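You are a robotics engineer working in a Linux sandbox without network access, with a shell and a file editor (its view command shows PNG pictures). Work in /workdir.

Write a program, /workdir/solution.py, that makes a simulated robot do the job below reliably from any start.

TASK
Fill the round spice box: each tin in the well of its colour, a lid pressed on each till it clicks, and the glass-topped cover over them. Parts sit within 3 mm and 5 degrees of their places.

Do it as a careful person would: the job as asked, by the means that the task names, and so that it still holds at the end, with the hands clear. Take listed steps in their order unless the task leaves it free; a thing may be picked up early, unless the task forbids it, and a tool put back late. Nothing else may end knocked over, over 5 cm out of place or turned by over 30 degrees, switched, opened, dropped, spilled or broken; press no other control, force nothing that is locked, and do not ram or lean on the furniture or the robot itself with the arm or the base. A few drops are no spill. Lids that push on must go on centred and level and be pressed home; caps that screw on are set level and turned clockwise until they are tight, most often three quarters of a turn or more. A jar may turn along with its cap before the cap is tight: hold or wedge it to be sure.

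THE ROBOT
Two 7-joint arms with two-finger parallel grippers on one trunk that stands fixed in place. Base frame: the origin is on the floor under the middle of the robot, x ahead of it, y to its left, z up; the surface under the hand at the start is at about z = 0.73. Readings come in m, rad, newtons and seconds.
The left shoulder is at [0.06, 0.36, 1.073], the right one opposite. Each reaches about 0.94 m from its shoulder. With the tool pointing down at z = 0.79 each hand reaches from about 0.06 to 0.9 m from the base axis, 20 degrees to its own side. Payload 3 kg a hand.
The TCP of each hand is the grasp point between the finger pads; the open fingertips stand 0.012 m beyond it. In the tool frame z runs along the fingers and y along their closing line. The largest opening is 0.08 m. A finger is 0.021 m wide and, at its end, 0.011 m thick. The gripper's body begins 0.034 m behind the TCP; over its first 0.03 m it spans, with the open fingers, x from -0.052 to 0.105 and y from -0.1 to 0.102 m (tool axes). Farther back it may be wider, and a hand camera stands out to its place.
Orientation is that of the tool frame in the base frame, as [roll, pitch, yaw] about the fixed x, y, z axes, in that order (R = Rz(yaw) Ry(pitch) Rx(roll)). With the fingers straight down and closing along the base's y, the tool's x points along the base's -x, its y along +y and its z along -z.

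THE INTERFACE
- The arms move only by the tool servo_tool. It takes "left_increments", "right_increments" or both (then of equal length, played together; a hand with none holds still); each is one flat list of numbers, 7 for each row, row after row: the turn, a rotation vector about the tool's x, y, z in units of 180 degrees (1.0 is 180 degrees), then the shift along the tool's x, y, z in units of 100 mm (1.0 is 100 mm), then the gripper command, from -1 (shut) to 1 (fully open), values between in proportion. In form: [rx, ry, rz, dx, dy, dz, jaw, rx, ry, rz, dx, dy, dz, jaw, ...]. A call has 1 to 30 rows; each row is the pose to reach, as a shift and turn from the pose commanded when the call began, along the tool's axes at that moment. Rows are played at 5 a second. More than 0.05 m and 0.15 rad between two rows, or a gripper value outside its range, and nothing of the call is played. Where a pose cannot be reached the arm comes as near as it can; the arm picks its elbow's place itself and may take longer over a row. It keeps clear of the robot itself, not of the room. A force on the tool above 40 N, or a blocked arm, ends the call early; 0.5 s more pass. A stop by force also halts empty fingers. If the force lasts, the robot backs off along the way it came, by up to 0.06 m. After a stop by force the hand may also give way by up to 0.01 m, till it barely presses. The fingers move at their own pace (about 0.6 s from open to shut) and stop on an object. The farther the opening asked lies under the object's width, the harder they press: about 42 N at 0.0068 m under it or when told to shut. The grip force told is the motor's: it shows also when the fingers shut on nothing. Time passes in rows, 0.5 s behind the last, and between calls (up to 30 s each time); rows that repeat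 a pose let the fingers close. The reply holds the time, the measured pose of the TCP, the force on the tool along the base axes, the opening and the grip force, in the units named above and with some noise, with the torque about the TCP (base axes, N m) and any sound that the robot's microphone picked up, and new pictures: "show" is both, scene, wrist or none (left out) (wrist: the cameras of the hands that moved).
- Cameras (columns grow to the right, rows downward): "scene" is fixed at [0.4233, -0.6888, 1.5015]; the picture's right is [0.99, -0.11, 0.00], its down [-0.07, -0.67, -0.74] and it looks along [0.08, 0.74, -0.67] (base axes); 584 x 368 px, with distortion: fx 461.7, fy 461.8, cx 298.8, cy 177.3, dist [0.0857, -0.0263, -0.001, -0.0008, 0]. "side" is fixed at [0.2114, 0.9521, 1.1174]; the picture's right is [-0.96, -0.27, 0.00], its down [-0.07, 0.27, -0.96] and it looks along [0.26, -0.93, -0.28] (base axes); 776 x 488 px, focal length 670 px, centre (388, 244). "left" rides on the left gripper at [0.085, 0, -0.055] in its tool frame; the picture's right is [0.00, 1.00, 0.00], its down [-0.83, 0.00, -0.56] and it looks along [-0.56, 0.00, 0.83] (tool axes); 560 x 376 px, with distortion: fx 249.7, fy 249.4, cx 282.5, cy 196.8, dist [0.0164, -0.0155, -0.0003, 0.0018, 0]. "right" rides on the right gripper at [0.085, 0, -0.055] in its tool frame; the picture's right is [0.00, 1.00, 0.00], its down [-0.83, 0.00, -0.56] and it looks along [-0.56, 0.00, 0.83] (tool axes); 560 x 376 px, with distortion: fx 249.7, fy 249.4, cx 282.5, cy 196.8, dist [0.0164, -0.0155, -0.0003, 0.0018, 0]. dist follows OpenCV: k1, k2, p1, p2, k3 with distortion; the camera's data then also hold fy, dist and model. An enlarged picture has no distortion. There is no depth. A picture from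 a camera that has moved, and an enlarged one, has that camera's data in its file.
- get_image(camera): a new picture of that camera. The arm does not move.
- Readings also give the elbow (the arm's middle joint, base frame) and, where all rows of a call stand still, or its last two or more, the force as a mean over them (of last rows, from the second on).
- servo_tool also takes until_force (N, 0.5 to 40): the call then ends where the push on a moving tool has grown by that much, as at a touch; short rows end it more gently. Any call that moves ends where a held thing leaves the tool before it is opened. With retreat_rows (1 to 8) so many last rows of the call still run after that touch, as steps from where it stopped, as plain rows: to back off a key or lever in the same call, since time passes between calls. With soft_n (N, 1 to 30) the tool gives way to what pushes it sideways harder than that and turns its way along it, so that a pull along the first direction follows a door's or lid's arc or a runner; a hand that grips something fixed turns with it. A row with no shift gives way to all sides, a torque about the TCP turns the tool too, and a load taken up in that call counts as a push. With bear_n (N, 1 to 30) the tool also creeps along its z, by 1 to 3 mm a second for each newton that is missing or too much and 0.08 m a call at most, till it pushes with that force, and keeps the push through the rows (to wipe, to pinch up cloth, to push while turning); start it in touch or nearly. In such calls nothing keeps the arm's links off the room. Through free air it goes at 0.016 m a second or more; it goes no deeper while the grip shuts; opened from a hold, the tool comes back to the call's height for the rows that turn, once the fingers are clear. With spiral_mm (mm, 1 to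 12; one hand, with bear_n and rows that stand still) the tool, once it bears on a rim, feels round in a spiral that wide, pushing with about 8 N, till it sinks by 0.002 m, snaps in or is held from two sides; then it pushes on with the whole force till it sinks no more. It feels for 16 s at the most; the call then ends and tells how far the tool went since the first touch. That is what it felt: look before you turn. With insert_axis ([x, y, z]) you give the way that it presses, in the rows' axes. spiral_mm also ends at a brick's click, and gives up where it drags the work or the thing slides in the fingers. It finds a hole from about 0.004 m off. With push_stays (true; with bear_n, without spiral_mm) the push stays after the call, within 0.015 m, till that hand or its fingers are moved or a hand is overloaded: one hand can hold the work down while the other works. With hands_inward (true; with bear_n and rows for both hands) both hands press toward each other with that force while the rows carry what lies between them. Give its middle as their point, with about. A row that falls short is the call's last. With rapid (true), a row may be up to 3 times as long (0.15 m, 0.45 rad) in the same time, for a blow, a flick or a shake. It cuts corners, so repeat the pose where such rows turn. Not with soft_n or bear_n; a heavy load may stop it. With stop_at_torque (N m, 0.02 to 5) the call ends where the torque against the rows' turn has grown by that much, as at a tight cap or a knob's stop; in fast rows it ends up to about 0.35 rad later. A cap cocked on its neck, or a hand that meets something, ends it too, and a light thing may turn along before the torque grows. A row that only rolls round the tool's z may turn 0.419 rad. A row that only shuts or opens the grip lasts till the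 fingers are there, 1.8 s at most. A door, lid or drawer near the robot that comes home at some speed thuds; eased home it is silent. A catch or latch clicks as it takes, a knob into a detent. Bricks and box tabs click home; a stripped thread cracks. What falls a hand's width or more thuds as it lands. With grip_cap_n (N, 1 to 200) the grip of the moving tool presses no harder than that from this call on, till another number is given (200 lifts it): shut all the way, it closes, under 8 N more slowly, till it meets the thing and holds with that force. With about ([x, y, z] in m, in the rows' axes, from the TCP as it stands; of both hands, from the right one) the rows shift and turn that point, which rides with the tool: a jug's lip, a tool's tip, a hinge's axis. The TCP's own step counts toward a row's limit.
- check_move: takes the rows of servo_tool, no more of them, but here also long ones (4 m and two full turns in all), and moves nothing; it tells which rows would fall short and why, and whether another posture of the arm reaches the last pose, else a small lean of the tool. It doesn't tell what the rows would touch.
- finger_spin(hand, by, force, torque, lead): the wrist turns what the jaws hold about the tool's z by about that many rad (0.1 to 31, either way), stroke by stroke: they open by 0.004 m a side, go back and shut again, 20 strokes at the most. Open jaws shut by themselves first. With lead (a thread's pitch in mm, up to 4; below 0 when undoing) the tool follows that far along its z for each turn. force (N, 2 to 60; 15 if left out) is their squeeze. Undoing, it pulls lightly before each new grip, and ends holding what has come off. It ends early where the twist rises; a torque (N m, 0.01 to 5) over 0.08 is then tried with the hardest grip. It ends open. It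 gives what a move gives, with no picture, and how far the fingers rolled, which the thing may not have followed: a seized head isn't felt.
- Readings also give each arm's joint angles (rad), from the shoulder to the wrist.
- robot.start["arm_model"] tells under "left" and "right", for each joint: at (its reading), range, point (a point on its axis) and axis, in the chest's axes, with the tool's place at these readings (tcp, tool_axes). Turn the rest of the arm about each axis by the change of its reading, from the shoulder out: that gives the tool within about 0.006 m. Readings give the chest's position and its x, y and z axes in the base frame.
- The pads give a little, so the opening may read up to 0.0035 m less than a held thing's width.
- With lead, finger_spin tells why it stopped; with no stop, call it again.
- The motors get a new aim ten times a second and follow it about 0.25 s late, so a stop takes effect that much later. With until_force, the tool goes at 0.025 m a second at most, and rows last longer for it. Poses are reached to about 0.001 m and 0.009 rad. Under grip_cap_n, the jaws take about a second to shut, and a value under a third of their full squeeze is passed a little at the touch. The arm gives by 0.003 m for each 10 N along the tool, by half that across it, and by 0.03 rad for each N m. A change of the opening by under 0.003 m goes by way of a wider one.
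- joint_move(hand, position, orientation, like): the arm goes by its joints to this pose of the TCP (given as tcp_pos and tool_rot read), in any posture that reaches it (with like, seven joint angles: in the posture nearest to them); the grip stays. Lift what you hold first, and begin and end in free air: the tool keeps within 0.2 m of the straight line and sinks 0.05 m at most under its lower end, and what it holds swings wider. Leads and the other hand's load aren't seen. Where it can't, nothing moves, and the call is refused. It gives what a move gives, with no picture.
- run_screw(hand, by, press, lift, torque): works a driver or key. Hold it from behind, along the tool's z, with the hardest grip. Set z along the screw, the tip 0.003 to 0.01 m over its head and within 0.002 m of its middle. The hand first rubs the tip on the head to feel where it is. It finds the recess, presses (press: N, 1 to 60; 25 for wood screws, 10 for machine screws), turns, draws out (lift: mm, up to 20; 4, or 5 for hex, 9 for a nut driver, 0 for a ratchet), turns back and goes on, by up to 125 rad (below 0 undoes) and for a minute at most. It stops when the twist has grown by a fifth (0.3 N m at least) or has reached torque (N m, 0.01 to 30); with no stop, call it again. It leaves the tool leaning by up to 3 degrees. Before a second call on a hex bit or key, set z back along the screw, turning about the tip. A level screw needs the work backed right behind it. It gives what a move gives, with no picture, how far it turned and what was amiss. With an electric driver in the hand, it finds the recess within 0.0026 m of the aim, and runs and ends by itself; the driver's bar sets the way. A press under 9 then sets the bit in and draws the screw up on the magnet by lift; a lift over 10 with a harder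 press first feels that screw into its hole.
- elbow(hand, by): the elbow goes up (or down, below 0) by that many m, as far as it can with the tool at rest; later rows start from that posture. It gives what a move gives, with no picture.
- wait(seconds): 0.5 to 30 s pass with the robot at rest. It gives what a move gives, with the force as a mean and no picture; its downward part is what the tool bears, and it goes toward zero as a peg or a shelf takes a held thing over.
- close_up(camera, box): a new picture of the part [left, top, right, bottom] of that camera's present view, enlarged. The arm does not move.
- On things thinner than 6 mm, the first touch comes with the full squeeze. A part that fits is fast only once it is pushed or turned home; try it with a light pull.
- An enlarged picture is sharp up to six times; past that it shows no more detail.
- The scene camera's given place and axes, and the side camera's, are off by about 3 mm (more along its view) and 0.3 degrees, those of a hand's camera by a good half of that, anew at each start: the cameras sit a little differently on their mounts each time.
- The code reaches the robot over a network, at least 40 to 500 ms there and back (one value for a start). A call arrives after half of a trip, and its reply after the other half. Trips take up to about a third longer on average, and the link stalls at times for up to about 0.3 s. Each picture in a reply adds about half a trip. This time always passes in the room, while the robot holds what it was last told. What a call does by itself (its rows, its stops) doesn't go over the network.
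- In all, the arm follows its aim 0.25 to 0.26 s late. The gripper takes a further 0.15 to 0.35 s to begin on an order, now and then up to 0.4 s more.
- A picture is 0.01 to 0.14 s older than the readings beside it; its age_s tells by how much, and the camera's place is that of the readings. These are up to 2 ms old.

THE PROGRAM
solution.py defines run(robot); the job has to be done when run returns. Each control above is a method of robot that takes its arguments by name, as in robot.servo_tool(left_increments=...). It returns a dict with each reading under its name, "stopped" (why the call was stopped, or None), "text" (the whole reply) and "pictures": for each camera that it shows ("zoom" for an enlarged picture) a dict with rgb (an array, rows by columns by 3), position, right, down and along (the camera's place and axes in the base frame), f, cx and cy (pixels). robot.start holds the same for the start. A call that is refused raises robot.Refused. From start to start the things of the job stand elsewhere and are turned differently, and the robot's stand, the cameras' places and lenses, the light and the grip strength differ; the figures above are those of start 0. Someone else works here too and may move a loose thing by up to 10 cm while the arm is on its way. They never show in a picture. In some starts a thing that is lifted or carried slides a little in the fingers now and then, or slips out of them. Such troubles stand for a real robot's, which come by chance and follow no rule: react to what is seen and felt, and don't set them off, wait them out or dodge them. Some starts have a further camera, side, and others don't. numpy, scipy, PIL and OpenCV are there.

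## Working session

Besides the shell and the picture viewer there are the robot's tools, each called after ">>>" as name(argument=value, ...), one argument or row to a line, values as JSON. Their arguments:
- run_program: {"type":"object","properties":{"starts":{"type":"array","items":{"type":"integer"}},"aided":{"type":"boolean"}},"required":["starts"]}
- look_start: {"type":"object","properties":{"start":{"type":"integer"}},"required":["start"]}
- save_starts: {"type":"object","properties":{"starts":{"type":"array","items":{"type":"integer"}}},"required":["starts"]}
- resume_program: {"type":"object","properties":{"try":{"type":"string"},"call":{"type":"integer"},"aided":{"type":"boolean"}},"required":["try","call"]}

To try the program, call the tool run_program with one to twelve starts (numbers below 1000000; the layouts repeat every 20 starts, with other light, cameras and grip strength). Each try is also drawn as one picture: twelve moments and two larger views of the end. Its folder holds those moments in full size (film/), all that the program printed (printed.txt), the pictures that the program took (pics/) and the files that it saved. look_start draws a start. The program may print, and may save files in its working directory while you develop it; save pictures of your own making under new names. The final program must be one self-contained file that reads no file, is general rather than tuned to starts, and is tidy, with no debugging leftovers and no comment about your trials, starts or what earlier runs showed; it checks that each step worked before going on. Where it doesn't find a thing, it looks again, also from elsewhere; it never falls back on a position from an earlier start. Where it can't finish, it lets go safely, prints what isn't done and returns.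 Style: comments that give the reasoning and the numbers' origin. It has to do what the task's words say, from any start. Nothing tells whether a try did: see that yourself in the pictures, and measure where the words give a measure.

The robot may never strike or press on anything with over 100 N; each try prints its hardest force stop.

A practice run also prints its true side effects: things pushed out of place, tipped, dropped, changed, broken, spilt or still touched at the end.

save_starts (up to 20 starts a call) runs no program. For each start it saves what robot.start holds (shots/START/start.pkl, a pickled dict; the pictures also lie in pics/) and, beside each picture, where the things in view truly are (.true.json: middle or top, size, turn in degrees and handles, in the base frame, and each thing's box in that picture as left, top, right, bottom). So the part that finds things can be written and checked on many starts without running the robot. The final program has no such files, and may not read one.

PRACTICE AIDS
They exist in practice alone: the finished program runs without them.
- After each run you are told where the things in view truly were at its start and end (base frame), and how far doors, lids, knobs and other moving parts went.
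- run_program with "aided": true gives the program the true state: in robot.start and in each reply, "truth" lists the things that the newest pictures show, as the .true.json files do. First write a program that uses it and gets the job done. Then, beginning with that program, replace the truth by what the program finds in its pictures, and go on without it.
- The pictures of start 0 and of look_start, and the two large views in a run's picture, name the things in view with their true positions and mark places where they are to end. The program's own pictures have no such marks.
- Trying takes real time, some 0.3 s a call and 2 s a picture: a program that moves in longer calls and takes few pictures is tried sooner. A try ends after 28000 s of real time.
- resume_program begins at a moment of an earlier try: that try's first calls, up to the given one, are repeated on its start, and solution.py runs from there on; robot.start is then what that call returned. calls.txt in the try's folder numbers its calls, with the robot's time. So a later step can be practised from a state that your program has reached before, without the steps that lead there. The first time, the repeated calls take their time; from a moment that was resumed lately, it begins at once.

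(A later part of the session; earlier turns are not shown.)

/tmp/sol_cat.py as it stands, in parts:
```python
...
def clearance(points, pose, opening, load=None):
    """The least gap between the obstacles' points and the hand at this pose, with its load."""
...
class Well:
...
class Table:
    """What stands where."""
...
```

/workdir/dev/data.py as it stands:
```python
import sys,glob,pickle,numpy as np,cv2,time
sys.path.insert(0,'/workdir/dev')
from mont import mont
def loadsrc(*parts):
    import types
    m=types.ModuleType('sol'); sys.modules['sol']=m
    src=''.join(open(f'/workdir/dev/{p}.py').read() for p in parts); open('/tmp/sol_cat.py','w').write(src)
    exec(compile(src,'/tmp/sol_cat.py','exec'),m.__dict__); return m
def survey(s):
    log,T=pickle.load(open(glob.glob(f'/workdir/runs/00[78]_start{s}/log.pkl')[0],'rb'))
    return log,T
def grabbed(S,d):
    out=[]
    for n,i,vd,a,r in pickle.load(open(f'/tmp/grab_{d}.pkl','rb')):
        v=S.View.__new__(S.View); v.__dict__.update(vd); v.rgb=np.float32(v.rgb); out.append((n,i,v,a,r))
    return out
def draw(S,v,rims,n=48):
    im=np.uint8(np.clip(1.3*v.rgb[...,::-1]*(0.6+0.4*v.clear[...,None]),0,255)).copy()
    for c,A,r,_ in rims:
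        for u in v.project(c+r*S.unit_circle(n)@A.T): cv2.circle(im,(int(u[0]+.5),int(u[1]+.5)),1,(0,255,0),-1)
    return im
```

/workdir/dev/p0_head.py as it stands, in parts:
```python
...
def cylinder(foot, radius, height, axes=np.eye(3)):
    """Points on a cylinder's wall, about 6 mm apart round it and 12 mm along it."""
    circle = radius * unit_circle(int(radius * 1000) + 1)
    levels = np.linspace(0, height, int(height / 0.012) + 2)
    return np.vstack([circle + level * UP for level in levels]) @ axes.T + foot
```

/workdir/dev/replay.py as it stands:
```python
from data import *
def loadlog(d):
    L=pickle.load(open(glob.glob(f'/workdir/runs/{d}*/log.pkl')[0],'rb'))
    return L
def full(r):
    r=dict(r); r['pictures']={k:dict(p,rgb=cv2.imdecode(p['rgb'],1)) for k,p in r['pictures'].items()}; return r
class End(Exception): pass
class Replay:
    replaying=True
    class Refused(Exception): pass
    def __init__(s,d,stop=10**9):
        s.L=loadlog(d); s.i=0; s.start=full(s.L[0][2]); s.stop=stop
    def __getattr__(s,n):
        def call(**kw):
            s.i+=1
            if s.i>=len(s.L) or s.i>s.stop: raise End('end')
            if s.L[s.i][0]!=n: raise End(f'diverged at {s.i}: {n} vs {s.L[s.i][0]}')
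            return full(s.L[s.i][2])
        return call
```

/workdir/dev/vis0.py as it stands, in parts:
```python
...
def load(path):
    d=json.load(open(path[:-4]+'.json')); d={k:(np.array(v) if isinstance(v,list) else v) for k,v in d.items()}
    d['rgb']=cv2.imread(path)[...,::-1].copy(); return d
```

>>> run_program(
  starts=[24,25,26,27,28,29],
  aided=true,
)

```text
start 24: the program ran to its end; ended at 740 s after 420 calls; force stops 0; side effects: none; picture: runs/030_start24/film.png
truly, at the start (base frame, m): round spice block middle [0.405, -0.029, 0.745], turned -92.0 degrees; green cardamom tin middle [0.513, 0.132, 0.752], turned -9.0 degrees; red cloves tin middle [0.569, 0.228, 0.752], turned -108.0 degrees; yellow ginger tin middle [0.277, 0.222, 0.752], turned -153.0 degrees; blue cinnamon tin middle [0.652, 0.252, 0.752], turned -140.0 degrees; white pepper tin middle [0.373, 0.143, 0.752], turned 51.0 degrees; purple fennel tin middle [0.37, 0.231, 0.752], turned -74.0 degrees; black nutmeg tin middle [0.448, 0.233, 0.752], turned -71.0 degrees; glass-topped cover middle [0.392, -0.271, 0.768], turned -89.0 degrees; window lid middle [0.601, 0.139, 0.736], turned 88.0 degrees; window lid middle [0.565, 0.06, 0.736], turned 76.0 degrees; window lid middle [0.575, -0.021, 0.736], turned 96.0 degrees; window lid middle [0.573, -0.104, 0.736], turned 83.0 degrees; window lid middle [0.59, -0.18, 0.736], turned 83.0 degrees; window lid middle [0.578, -0.261, 0.736], turned 71.0 degrees; window lid middle [0.581, -0.37, 0.736], turned 151.0 degrees
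truly, at the end (base frame, m): round spice block middle [0.405, -0.029, 0.745], turned -92.0 degrees; green cardamom tin middle [0.405, -0.029, 0.764], turned -114.0 degrees; red cloves tin middle [0.403, -0.096, 0.764], turned -107.0 degrees; yellow ginger tin middle [0.462, -0.065, 0.764], turned -118.0 degrees; blue cinnamon tin middle [0.465, 0.003, 0.764], turned -140.0 degrees; white pepper tin middle [0.407, 0.039, 0.764], turned 50.0 degrees; purple fennel tin middle [0.347, 0.007, 0.764], turned -74.0 degrees; black nutmeg tin middle [0.345, -0.061, 0.764], turned -10.0 degrees; glass-topped cover middle [0.392, -0.271, 0.768], turned -89.0 degrees; window lid middle [0.601, 0.139, 0.736], turned 88.0 degrees; window lid middle [0.565, 0.059, 0.736], turned 76.0 degrees; window lid middle [0.575, -0.021, 0.736], turned 96.0 degrees; window lid middle [0.573, -0.104, 0.736], turned 83.0 degrees; window lid middle [0.59, -0.18, 0.736], turned 83.0 degrees; window lid middle [0.578, -0.261, 0.736], turned 71.0 degrees; window lid middle [0.581, -0.37, 0.736], turned 151.0 degrees
Looking again: the hand touched something beside a tin
Looking again: there is no room to stand a tin down
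Looking again: the place for a tin is no longer where it was
troubles 3 calls 421 pictures 92 real 663s cpu 82s

start 25: the program ran to its end; ended at 827 s after 338 calls; force stops 0; side effects: none; picture: runs/030_start25/film.png
truly, at the start (base frame, m): round spice block middle [0.502, 0.04, 0.745], turned -87.0 degrees; green cardamom tin middle [0.502, 0.197, 0.752], turned -109.0 degrees; red cloves tin middle [0.811, 0.252, 0.752], turned 10.0 degrees; yellow ginger tin middle [0.424, 0.309, 0.752], turned 114.0 degrees; blue cinnamon tin middle [0.602, 0.199, 0.752], turned -88.0 degrees; white pepper tin middle [0.422, 0.231, 0.752], turned 146.0 degrees; purple fennel tin middle [0.514, 0.284, 0.752], turned -96.0 degrees; black nutmeg tin middle [0.662, 0.295, 0.752], turned -62.0 degrees; glass-topped cover middle [0.479, -0.216, 0.768], turned 172.0 degrees; window lid middle [0.682, 0.192, 0.736], turned 96.0 degrees; window lid middle [0.661, 0.109, 0.736], turned 82.0 degrees; window lid middle [0.658, 0.034, 0.736], turned 95.0 degrees; window lid middle [0.673, -0.062, 0.736], turned 91.0 degrees; window lid middle [0.662, -0.146, 0.736], turned -125.0 degrees; window lid middle [0.824, -0.261, 0.736], turned 172.0 degrees; window lid middle [0.664, -0.293, 0.736], turned 120.0 degrees
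truly, at the end (base frame, m): round spice block middle [0.502, 0.04, 0.745], turned -87.0 degrees; green cardamom tin middle [0.502, 0.039, 0.764], turned -109.0 degrees; red cloves tin middle [0.641, -0.011, 0.753], turned 139.0 degrees; yellow ginger tin middle [0.562, 0.009, 0.764], turned 84.0 degrees; blue cinnamon tin middle [0.558, 0.078, 0.764], turned -88.0 degrees; white pepper tin middle [0.498, 0.108, 0.764], turned -3.0 degrees; purple fennel tin middle [0.441, 0.071, 0.764], turned -127.0 degrees; black nutmeg tin middle [0.445, 0.003, 0.764], turned -62.0 degrees; glass-topped cover middle [0.479, -0.216, 0.768], turned 172.0 degrees; window lid middle [0.682, 0.192, 0.736], turned 96.0 degrees; window lid middle [0.661, 0.109, 0.736], turned 82.0 degrees; window lid middle [0.659, 0.038, 0.736], turned 96.0 degrees; window lid middle [0.673, -0.062, 0.736], turned 91.0 degrees; window lid middle [0.662, -0.146, 0.736], turned -125.0 degrees; window lid middle [0.824, -0.261, 0.736], turned 172.0 degrees; window lid middle [0.664, -0.293, 0.736], turned 120.0 degrees
Looking again: the hand touched something beside a tin
Looking again: the hand touched something beside a tin
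Looking again: the hand touched something beside a tin
Looking again: the hand touched something beside a tin
Looking again: the hand touched something beside a tin
Not done: the red tin, the lid of the green tin, the lid of the blue tin, the lid of the white tin, the lid of the purple tin, the lid of the black tin, the lid of the red tin, the lid of the yellow tin, the cover
troubles 5 calls 339 pictures 100 real 637s cpu 102s

start 26: the program ran to its end; ended at 557 s after 308 calls; force stops 0; side effects: none; picture: runs/030_start26/film.png
truly, at the start (base frame, m): round spice block middle [0.4, -0.026, 0.745], turned -92.0 degrees; green cardamom tin middle [0.64, 0.239, 0.752], turned -169.0 degrees; red cloves tin middle [0.568, 0.236, 0.752], turned -111.0 degrees; yellow ginger tin middle [0.308, 0.217, 0.752], turned -94.0 degrees; blue cinnamon tin middle [0.496, 0.134, 0.752], turned 32.0 degrees; white pepper tin middle [0.338, 0.132, 0.752], turned 111.0 degrees; purple fennel tin middle [0.393, 0.238, 0.752], turned -69.0 degrees; black nutmeg tin middle [0.479, 0.228, 0.752], turned -47.0 degrees; glass-topped cover middle [0.371, -0.267, 0.768], turned -95.0 degrees; window lid middle [0.58, 0.139, 0.736], turned 84.0 degrees; window lid middle [0.58, 0.069, 0.736], turned 90.0 degrees; window lid middle [0.591, 0.002, 0.736], turned 2.0 degrees; window lid middle [0.571, -0.072, 0.736], turned 3.0 degrees; window lid middle [0.586, -0.177, 0.736], turned -115.0 degrees; window lid middle [0.592, -0.281, 0.736], turned 88.0 degrees; window lid middle [0.556, -0.359, 0.736], turned -179.0 degrees
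truly, at the end (base frame, m): round spice block middle [0.4, -0.027, 0.745], turned -92.0 degrees; green cardamom tin middle [0.4, -0.027, 0.764], turned -169.0 degrees; red cloves tin middle [0.398, -0.095, 0.764], turned -75.0 degrees; yellow ginger tin middle [0.458, -0.063, 0.764], turned -99.0 degrees; blue cinnamon tin middle [0.46, 0.006, 0.764], turned 32.0 degrees; white pepper tin middle [0.402, 0.041, 0.764], turned 179.0 degrees; purple fennel tin middle [0.343, 0.009, 0.764], turned -104.0 degrees; black nutmeg tin middle [0.341, -0.059, 0.764], turned -47.0 degrees; glass-topped cover middle [0.371, -0.267, 0.768], turned -95.0 degrees; window lid middle [0.58, 0.139, 0.736], turned 84.0 degrees; window lid middle [0.58, 0.069, 0.736], turned 90.0 degrees; window lid middle [0.591, 0.002, 0.736], turned 2.0 degrees; window lid middle [0.572, -0.072, 0.736], turned 3.0 degrees; window lid middle [0.586, -0.177, 0.736], turned -115.0 degrees; window lid middle [0.592, -0.281, 0.736], turned 88.0 degrees; window lid middle [0.556, -0.359, 0.736], turned -179.0 degrees
Looking again: the hand touched something beside a tin
troubles 2 calls 309 pictures 78 real 466s cpu 62s

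start 27: the program ran to its end; ended at 471 s after 249 calls; force stops 0; side effects: none; picture: runs/030_start27/film.png
truly, at the start (base frame, m): round spice block middle [0.41, -0.02, 0.745], turned -90.0 degrees; green cardamom tin middle [0.56, 0.233, 0.752], turned -151.0 degrees; red cloves tin middle [0.661, 0.213, 0.752], turned 126.0 degrees; yellow ginger tin middle [0.309, 0.21, 0.752], turned 66.0 degrees; blue cinnamon tin middle [0.42, 0.164, 0.752], turned -70.0 degrees; white pepper tin middle [0.323, 0.129, 0.752], turned -24.0 degrees; purple fennel tin middle [0.391, 0.249, 0.752], turned 29.0 degrees; black nutmeg tin middle [0.469, 0.249, 0.752], turned -22.0 degrees; glass-topped cover middle [0.388, -0.271, 0.768], turned -91.0 degrees; window lid middle [0.516, 0.142, 0.736], turned -178.0 degrees; window lid middle [0.575, 0.023, 0.736], turned 169.0 degrees; window lid middle [0.58, -0.163, 0.736], turned 88.0 degrees; window lid middle [0.584, -0.073, 0.736], turned 139.0 degrees; window lid middle [0.658, -0.315, 0.736], turned 104.0 degrees; window lid middle [0.57, -0.241, 0.736], turned 82.0 degrees; window lid middle [0.574, -0.319, 0.736], turned 82.0 degrees
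truly, at the end (base frame, m): round spice block middle [0.41, -0.02, 0.745], turned -90.0 degrees; green cardamom tin middle [0.41, -0.019, 0.764], turned -152.0 degrees; red cloves tin middle [0.411, -0.088, 0.764], turned 134.0 degrees; yellow ginger tin middle [0.468, -0.054, 0.764], turned 60.0 degrees; blue cinnamon tin middle [0.469, 0.014, 0.764], turned -70.0 degrees; white pepper tin middle [0.409, 0.048, 0.764], turned -24.0 degrees; purple fennel tin middle [0.352, 0.014, 0.764], turned -6.0 degrees; black nutmeg tin middle [0.351, -0.055, 0.764], turned -22.0 degrees; glass-topped cover middle [0.388, -0.271, 0.768], turned -91.0 degrees; window lid middle [0.516, 0.142, 0.736], turned -178.0 degrees; window lid middle [0.575, 0.023, 0.736], turned 169.0 degrees; window lid middle [0.58, -0.163, 0.736], turned 88.0 degrees; window lid middle [0.584, -0.073, 0.736], turned 139.0 degrees; window lid middle [0.658, -0.315, 0.736], turned 104.0 degrees; window lid middle [0.57, -0.241, 0.736], turned 82.0 degrees; window lid middle [0.574, -0.319, 0.736], turned 82.0 degrees
troubles 1 calls 250 pictures 70 real 401s cpu 48s

start 28: the program ran to its end; ended at 504 s after 259 calls; force stops 0; side effects: none; picture: runs/030_start28/film.png
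truly, at the start (base frame, m): round spice block middle [0.56, -0.054, 0.745], turned -89.0 degrees; green cardamom tin middle [0.684, 0.206, 0.752], turned 177.0 degrees; red cloves tin middle [0.76, 0.201, 0.752], turned 51.0 degrees; yellow ginger tin middle [0.453, 0.206, 0.752], turned -154.0 degrees; blue cinnamon tin middle [0.637, 0.1, 0.752], turned -90.0 degrees; white pepper tin middle [0.417, 0.105, 0.752], turned -9.0 degrees; purple fennel tin middle [0.608, 0.215, 0.752], turned 168.0 degrees; black nutmeg tin middle [0.534, 0.112, 0.752], turned -147.0 degrees; glass-topped cover middle [0.554, -0.29, 0.768], turned -93.0 degrees; window lid middle [0.724, 0.123, 0.736], turned -89.0 degrees; window lid middle [0.742, 0.031, 0.736], turned 96.0 degrees; window lid middle [0.73, -0.056, 0.736], turned 84.0 degrees; window lid middle [0.71, -0.132, 0.736], turned 86.0 degrees; window lid middle [0.733, -0.23, 0.736], turned 118.0 degrees; window lid middle [0.719, -0.374, 0.736], turned -120.0 degrees; window lid middle [0.847, -0.357, 0.736], turned 164.0 degrees
truly, at the end (base frame, m): round spice block middle [0.56, -0.054, 0.745], turned -89.0 degrees; green cardamom tin middle [0.56, -0.054, 0.764], turned 177.0 degrees; red cloves tin middle [0.561, -0.123, 0.764], turned 86.0 degrees; yellow ginger tin middle [0.619, -0.087, 0.764], turned 172.0 degrees; blue cinnamon tin middle [0.619, -0.019, 0.764], turned -90.0 degrees; white pepper tin middle [0.559, 0.013, 0.764], turned -164.0 degrees; purple fennel tin middle [0.5, -0.021, 0.764], turned 133.0 degrees; black nutmeg tin middle [0.501, -0.089, 0.764], turned -148.0 degrees; glass-topped cover middle [0.554, -0.29, 0.768], turned -93.0 degrees; window lid middle [0.724, 0.123, 0.736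], turned -89.0 degrees; window lid middle [0.742, 0.031, 0.736], turned 96.0 degrees; window lid middle [0.73, -0.056, 0.736], turned 84.0 degrees; window lid middle [0.71, -0.132, 0.736], turned 86.0 degrees; window lid middle [0.733, -0.23, 0.736], turned 118.0 degrees; window lid middle [0.719, -0.374, 0.736], turned -120.0 degrees; window lid middle [0.847, -0.357, 0.736], turned 164.0 degrees
troubles 1 calls 260 pictures 68 real 411s cpu 56s

start 29: the program ran to its end; ended at 579 s after 371 calls; force stops 0; side effects: none; picture: runs/030_start29/film.png
truly, at the start (base frame, m): round spice block middle [0.51, 0.08, 0.745], turned -90.0 degrees; green cardamom tin middle [0.442, 0.254, 0.752], turned -95.0 degrees; red cloves tin middle [0.663, 0.329, 0.752], turned -107.0 degrees; yellow ginger tin middle [0.415, 0.319, 0.752], turned -91.0 degrees; blue cinnamon tin middle [0.613, 0.257, 0.752], turned -3.0 degrees; white pepper tin middle [0.682, 0.248, 0.752], turned -85.0 degrees; purple fennel tin middle [0.5, 0.322, 0.752], turned -103.0 degrees; black nutmeg tin middle [0.587, 0.328, 0.752], turned -63.0 degrees; glass-topped cover middle [0.524, -0.175, 0.768], turned -86.0 degrees; window lid middle [0.793, 0.325, 0.736], turned -18.0 degrees; window lid middle [0.667, 0.173, 0.736], turned 87.0 degrees; window lid middle [0.684, 0.103, 0.736], turned 88.0 degrees; window lid middle [0.673, 0.018, 0.736], turned 82.0 degrees; window lid middle [0.688, -0.066, 0.736], turned 87.0 degrees; window lid middle [0.696, -0.14, 0.736], turned 97.0 degrees; window lid middle [0.706, -0.251, 0.736], turned -160.0 degrees
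truly, at the end (base frame, m): round spice block middle [0.51, 0.08, 0.745], turned -90.0 degrees; green cardamom tin middle [0.442, 0.254, 0.752], turned -95.0 degrees; red cloves tin middle [0.686, 0.342, 0.753], turned -101.0 degrees; yellow ginger tin middle [0.415, 0.319, 0.752], turned -91.0 degrees; blue cinnamon tin middle [0.613, 0.257, 0.752], turned -3.0 degrees; white pepper tin middle [0.682, 0.248, 0.752], turned -85.0 degrees; purple fennel tin middle [0.5, 0.322, 0.752], turned -103.0 degrees; black nutmeg tin middle [0.398, -0.017, 0.752], turned 12.0 degrees; glass-topped cover middle [0.524, -0.175, 0.768], turned -86.0 degrees; window lid middle [0.793, 0.325, 0.736], turned -18.0 degrees; window lid middle [0.667, 0.173, 0.736], turned 87.0 degrees; window lid middle [0.684, 0.103, 0.736], turned 88.0 degrees; window lid middle [0.673, 0.018, 0.736], turned 82.0 degrees; window lid middle [0.688, -0.066, 0.736], turned 87.0 degrees; window lid middle [0.696, -0.14, 0.736], turned 97.0 degrees; window lid middle [0.706, -0.251, 0.736], turned -160.0 degrees
Not seen: lid, tin's colour
Not seen: lid
Not seen: lid
Looking again: the left arm fell short
Not seen: lid
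Not seen: lid
Not seen: lid
Looking again: the left arm fell short
Not seen: lid
Not seen: lid
Not seen: lid
Looking again: the left arm fell short
Not seen: lid
Looking again: the left arm fell short
Not seen: lid
Not seen: lid
Not seen: lid
Looking again: the left arm fell short
Not done: the green tin, the blue tin, the white tin, the purple tin, the black tin, the red tin, the yellow tin, the lid of the green tin, the lid of the blue tin, the lid of the white tin, the lid of the purple tin, the lid of the black tin, the lid of the red tin, the lid of the yellow tin, the cover
troubles 5 calls 372 pictures 166 real 551s cpu 168s
```

```bash
cd /workdir && for s in 24 25 26 29; do echo == $s; grep -E "TOPPLED|TROUBLE|fallen|stand down|stood|SURVEY|HEARD" -B0 runs/030_start$s/notes.txt | cut -c1-130 | head -$([ $s = 24 ] && echo 30 || echo 14);  done; grep -B4 "TROUBLE the hand touched" runs/030_start2[456]/notes.txt | grep " grip \| seen " | cut -c10-140; grep "TROUBLE" runs/030_start2[78]/notes.txt
```

```text
== 24
123 #60 TOPPLED green [522.26 86.31] 37.16
--
158 #76 TOPPLED black [426.38 204.46] -44.03
158 #76 SURVEY
--
203 #102 fallen 0.70 [530.76 91.05] 40.00
203 #102 fallen 0.77 [434.76 196.50] -45.00
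--
381 #188 fallen 0.81 [531.24 91.05] 40.00
--
388 #190 TROUBLE the hand touched something beside a tin
--
436 #215 fallen 0.67 [530.86 91.05] 40.00
436 #215 fallen 0.72 [433.64 195.50] -45.00
--
454 #218 fallen 0.76 [531.33 92.05] 37.00
--
465 #262 TROUBLE there is no room to stand a tin down
--
526 #325 fallen 0.75 [434.55 196.00] -45.00
526 #326 stand down [537.40 194.17] 40.11
551 #329   stood True [-0.48 -0.88 3.85]
--
600 #353 fallen 0.86 [433.12 195.52] -45.00
--
609 #358 stand down [434.89 194.17] 0.00
622 #361   stood True [0.56 0.23 4.19]
--
649 #374 TROUBLE the place for a tin is no longer where it was
651 #376 stand down [434.89 194.17] 0.00
== 25
148 #62 TOPPLED white [444.25 201.28] -153.76
--
198 #79 TOPPLED red [638.23 -18.63] 47.43
198 #79 SURVEY
--
238 #101 fallen 0.66 [642.57 -10.14] 50.00
238 #101 fallen 0.57 [435.86 201.50] -155.00
--
429 #185 fallen 0.69 [433.48 201.02] -155.00
--
440 #190 stand down [425.42 202.17] 80.21
451 #193   stood True [0.58 -0.56 12.56]
--
494 #214 fallen 0.82 [642.10 -8.71] 47.00
== 26
103 #63 TROUBLE in hook the left arm fell short
--
190 #128 TOPPLED white [528.17 -111.80] -23.07
190 #128 SURVEY
--
228 #151 fallen 0.69 [537.14 -113.00] -25.00
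--
430 #252 fallen 0.82 [536.67 -113.00] -25.00
--
436 #254 TROUBLE the hand touched something beside a tin
--
473 #277 fallen 0.69 [537.64 -113.50] -25.00
--
493 #280 fallen 0.83 [536.21 -113.50] -25.00
== 29
125 #60 TOPPLED red [678.07 344.91] -10.01
--
159 #72 stand down [395.50 -17.62] 0.00
170 #75   stood True [1.63 0.43 0.20]
173 #77 SURVEY
--
261 #141 TROUBLE the left arm fell short
--
338 #203 TROUBLE the left arm fell short
--
424 #265 TROUBLE the left arm fell short
--
485 #307 TROUBLE the left arm fell short
--
start24/notes.txt-375 #186 grip tin green [0.548 0.105] left [-140.00 31.51] 5.74 0
start24/notes.txt-381 #188 seen [0.48 0.00]
start25/notes.txt-487 #212 grip tin red [0.657 0.007] left [-130.00 31.51] 0.96 0
start25/notes.txt-494 #214 seen [0.39 0.67]
start25/notes.txt-562 #240 grip tin red [0.657 0.007] left [-130.00 31.51] 0.71 0
start25/notes.txt-568 #242 seen [0.39 0.67]
start25/notes.txt-647 #270 grip tin red [0.657 0.005] left [-130.00 31.51] 0.47 0
start25/notes.txt-652 #272 seen [-1.43 2.38]
start25/notes.txt-723 #301 grip tin red [0.656 0.007] left [-130.00 31.51] -0.65 0
start25/notes.txt-729 #303 seen [0.39 0.24]
start25/notes.txt-804 #331 grip tin red [0.656 0.007] left [-130.00 31.51] 0.42 0
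start25/notes.txt-810 #333 seen [0.39 0.67]
start26/notes.txt-426 #250 grip tin white [0.557 -0.122] right [-25.00 -34.38] 2.95 0
start26/notes.txt-430 #252 seen [-0.48 0.00]
runs/030_start27/notes.txt:139 #70 TROUBLE in hook the fingers didn't close on a tin
runs/030_start28/notes.txt:153 #73 TROUBLE in hook the left arm fell short
```

```bash
cd /workdir && python3 - <<'E'
import pickle
for s in (24,25,26,29):
    L=pickle.load(open(f'runs/030_start{s}/log.pkl','rb')); k=0
    for i,(n,kw,r) in enumerate(L):
        if n=='servo_tool' and ('out of reach' in r['text'] or (r['stopped'] and kw.get('until_force')==4 and 'soft_n' not in kw)):
            k+=1
            if k>2: break
            h='left' if 'left_increments' in kw else 'right'
            print(s,i,r['stopped'],r[h+'_tcp_pos'],r[h+'_tool_rot'],r[h+'_contact_force'],r[h+'_moment'],r[h+'_joint angles'],[l for l in r['text'].split('\n') if 'reach' in l])
E
```

```text
24 190 stopped in row 8 (left hand): the force on the tool changed by as much as was asked; the commanded pose now lies on the row's line, as far along as the tool got [0.5404, 0.0984, 0.7577] [3.14, 0.548, 0.698] [-0.1, 0.0, -0.2] [0.0, 0.0, -0.04] [-0.48, 0.99, 0.86, 1.977, -0.361, 0.805, -1.915] []
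25 216 stopped in row 8 (left hand): the force on the tool changed by as much as was asked; the commanded pose now lies on the row's line, as far along as the tool got [0.6519, 0.0001, 0.7648] [3.124, 0.546, 0.866] [-1.1, 0.3, -1.1] [-0.01, -0.04, 0.01] [0.188, 0.995, 0.323, 1.421, 0.318, 0.935, -2.094] []
25 244 stopped in row 8 (left hand): the force on the tool changed by as much as was asked; the commanded pose now lies on the row's line, as far along as the tool got [0.651, -0.002, 0.7633] [3.133, 0.548, 0.865] [-0.6, -0.4, 0.5] [-0.01, -0.08, -0.02] [0.834, 1.082, -0.574, 1.347, 1.127, 1.265, -2.405] []
26 63 None [0.3508, 0.3372, 0.9599] [3.135, 0.264, -2.691] [0.2, -0.2, 0.0] [0.0, -0.01, 0.01] [-0.796, -1.662, 1.279, 3.032, 1.346, 1.435, -0.239] ["left hand out of reach, approached as far as the arm can: row 6 (row 6: the arm would meet the robot's body; short by 0.031 m and 0.087 rad)"]
26 254 stopped in row 8 (right hand): the force on the tool changed by as much as was asked; the commanded pose now lies on the row's line, as far along as the tool got [0.5463, -0.1168, 0.7576] [3.138, -0.599, 2.71] [1.0, 0.3, -0.3] [0.0, -0.01, -0.01] [0.449, 0.738, -0.108, 1.833, 0.55, 1.098, 0.396] []
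29 79 None [0.493, 0.0814, 0.898] [-3.135, 0.335, -3.051] [0.1, -0.3, -0.1] [0.03, -0.03, 0.02] [0.827, 0.463, -0.133, 1.894, 2.817, -0.574, -2.082] ['left hand out of reach, approached as far as the arm can: row 4 (row 4: joint 5, 6 at its end (1 is at the shoulder); short by 0.01 m and 0.017 rad)']
29 81 None [0.4972, 0.091, 0.8992] [-3.126, 0.33, -3.039] [-0.3, 0.1, -0.1] [0.02, -0.03, -0.02] [0.794, 0.45, -0.124, 1.902, 2.826, -0.567, -2.103] ['left hand out of reach, approached as far as the arm can: row 1 (row 1: joint 5, 6 at its end (1 is at the shoulder); short by 0.029 m and 0.052 rad)']
```

```bash
cd /workdir && sed -n '/#361/,/#376/p' runs/030_start24/notes.txt | cut -c1-150; grep -A8 "#376 stand" runs/030_start24/notes.txt | head -0; grep "block fits" runs/030_start2[4-8]/notes.txt | awk '{printf "%s/%s ", $5,$6} END{print ""}'; python3 - <<'E'
import pickle,collections,re
L=pickle.load(open('runs/030_start24/log.pkl','rb'))
C=collections.Counter(re.sub(r'[\d.]+ (m|rad)','#',L[i][2]['text'])[:260] for i in range(222,326) if L[i][0]=='check_move')
for k,v in C.most_common(5): print(v,k)
print(L[221][0],L[221][2].get('left_joint angles'),L[221][2].get('left_tcp_pos'))
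E
cat > dev/t45.py <<'E'
from replay import *
S=loadsrc('p0_head','p1_vision','p2_motion','p3_job'); S.note=lambda *a:None
T=S.Table(); T.block=np.array([0.502,0.04,np.radians(3+30)]); T.wells=[S.Well('x',True) for _ in range(7)]
pose=np.array([0.6519,0.0001,0.7648,np.radians(-130),0.548])
for name,pts in dict(block=S.cylinder(np.array([0.502,0.04,0.73]),0.106,0.03),lid1=S.cylinder(np.array([0.658,0.034,0.73]),0.0255,0.012),lid2=S.cylinder(np.array([0.673,-0.062,0.73]),0.0255,0.012),lid3=S.cylinder(np.array([0.661,0.109,0.73]),0.0255,0.012),yellow=S.cylinder(np.array([0.562,0.009,0.742]),0.023,0.044),blue=S.cylinder(np.array([0.558,0.078,0.742]),0.023,0.044)).items():
    print(name,round(S.clearance(pts,pose,0.058)*1000,1))
E
cd dev; python3 t45.py; grep " card " ../runs/030_start25/notes.txt | tail -1
```

```text
622 #361   stood True [0.56 0.23 4.19]
625 #364 grip tin black [0.435 0.194] left [0.000 0.000] 33.81 0
635 #366 unwound left [-0.46 -0.61 -0.03 2.77 -0.02 0.99 -0.47]
638 #368 seen [1.94 -0.68]
638 #368 shade black [-0.04 0.07 -0.01]
644 #371 gripped [-1.57 -0.16 -4.71] 44.70
649 #374 load [0.53 0.08 -0.30] -0.12 1.00
649 #374 block fits 0.56 0.36
649 #374 TROUBLE the place for a tin is no longer where it was
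651 #376 stand down [434.89 194.17] 0.00
0.88/0.73 0.85/0.75 0.78/0.78 0.84/0.40 0.82/0.66 0.71/0.53 0.56/0.36 0.82/0.35 0.78/0.74 0.91/0.66 0.87/0.45 0.83/0.47 0.94/0.28 0.82/0.50 0.55/0.73 0.69/0.66 0.65/0.54 0.67/0.53 0.65/0.44 0.59/0.30 0.80/0.48 0.61/0.73 0.76/0.66 0.79/0.53 0.72/0.44 0.76/0.30 0.76/0.54 0.72/0.48 0.81/0.73 0.86/0.64 0.86/0.46 0.77/0.55 0.93/0.46 0.90/0.32 0.83/0.45 
40 left hand would fall short: row 2, 3 (row 2: joint 2, 7 at its end (1 is at the shoulder); short by # and #; another posture of the arm reaches the last pose)
40 left hand would fall short: row 3, 4 (row 3: joint 2, 7 at its end (1 is at the shoulder); short by # and #; another posture of the arm reaches the last pose)
servo_tool [0.604, 0.7, -0.236, 1.93, 0.792, 0.981, -2.646] [0.5418, 0.0981, 0.7577]
block 5.6
lid1 8.2
lid2 14.1
lid3 21.8
yellow 26.7
blue 6.7
782 #328 card 0.92 [736.50 -1.00 26.18]
```

```bash
cd /workdir && ls dev && wc -l dev/p0_head.py dev/p1_vision.py dev/p2_motion.py dev/p3_job.py dev/final_v3.py solution.py && cat dev/final.sh dev/build.sh dev/data.sh dev/ed.py
```

```text
base0.py
build.sh
cards.pkl
cols.pkl
data.py
data.sh
e1.py
e2.py
e3.py
e4.py
e5.py
e6.py
e7.py
ed.py
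edges.pkl
fall.py
final.sh
final_v1.py
final_v2.py
final_v3.py
grab.py
keep139
keep160
keep166
keep167
keep173
m0.png
m1.png
mont.py
mounts.pkl
old1
old2
old3
old4
old5
old6
p0_head.py
p1_vision.py
p2_motion.py
p3_job.py
p8_data.py
p8_deaf.py
p8_full.py
p8_slides.py
p8_topple.py
p9_dev.py
poses.py
probe.py
replay.py
s173.pkl
stats.py
t1.py
t10.py
t11.py
t12.py
t13.py
t14.py
t15.py
t16.py
t17.py
t18.py
t19.py
t2.py
t20.py
t21.py
t22.py
t23.py
t24.py
t25.py
t26.py
t27.py
t27b.py
t28.py
t29.py
t3.py
t30.py
t31.py
t32.py
t33.py
t34.py
t35.py
t36.py
t4.py
t40.py
t41.py
t42.py
t43.py
t44.py
t45.py
t5.py
t5b.py
t5c.py
t6.py
t7.py
t8.py
t9.py
tmp173.png
truth.py
vis0.py
   115 dev/p0_head.py
   506 dev/p1_vision.py
   277 dev/p2_motion.py
   672 dev/p3_job.py
  1397 dev/final_v3.py
  1671 solution.py
  4638 total
#!/bin/sh
cd /workdir/dev; cat p0_head.py p1_vision.py p2_motion.py p3_job.py | grep -vE '^\s*note\(' > ../solution.py; python3 -m py_compile ../solution.py && wc -l ../solution.py
#!/bin/sh
# dev build: parts + dev hooks
cd /workdir/dev; cat p0_head.py p1_vision.py p2_motion.py p3_job.py p9_dev.py > ../solution.py; python3 -m py_compile ../solution.py && wc -l ../solution.py
cd /workdir/dev; cat p0_head.py p1_vision.py p2_motion.py p3_job.py p8_topple.py $1 p9_dev.py > ../solution.py; python3 -m py_compile ../solution.py
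def sub(s,old,new):
    assert s.count(old)==1,(s.count(old),old); return s.replace(old,new)
def span(s,a,b,new):
    i=s.index(a); j=s.index(b,i); return s[:i]+new+s[j:]
```

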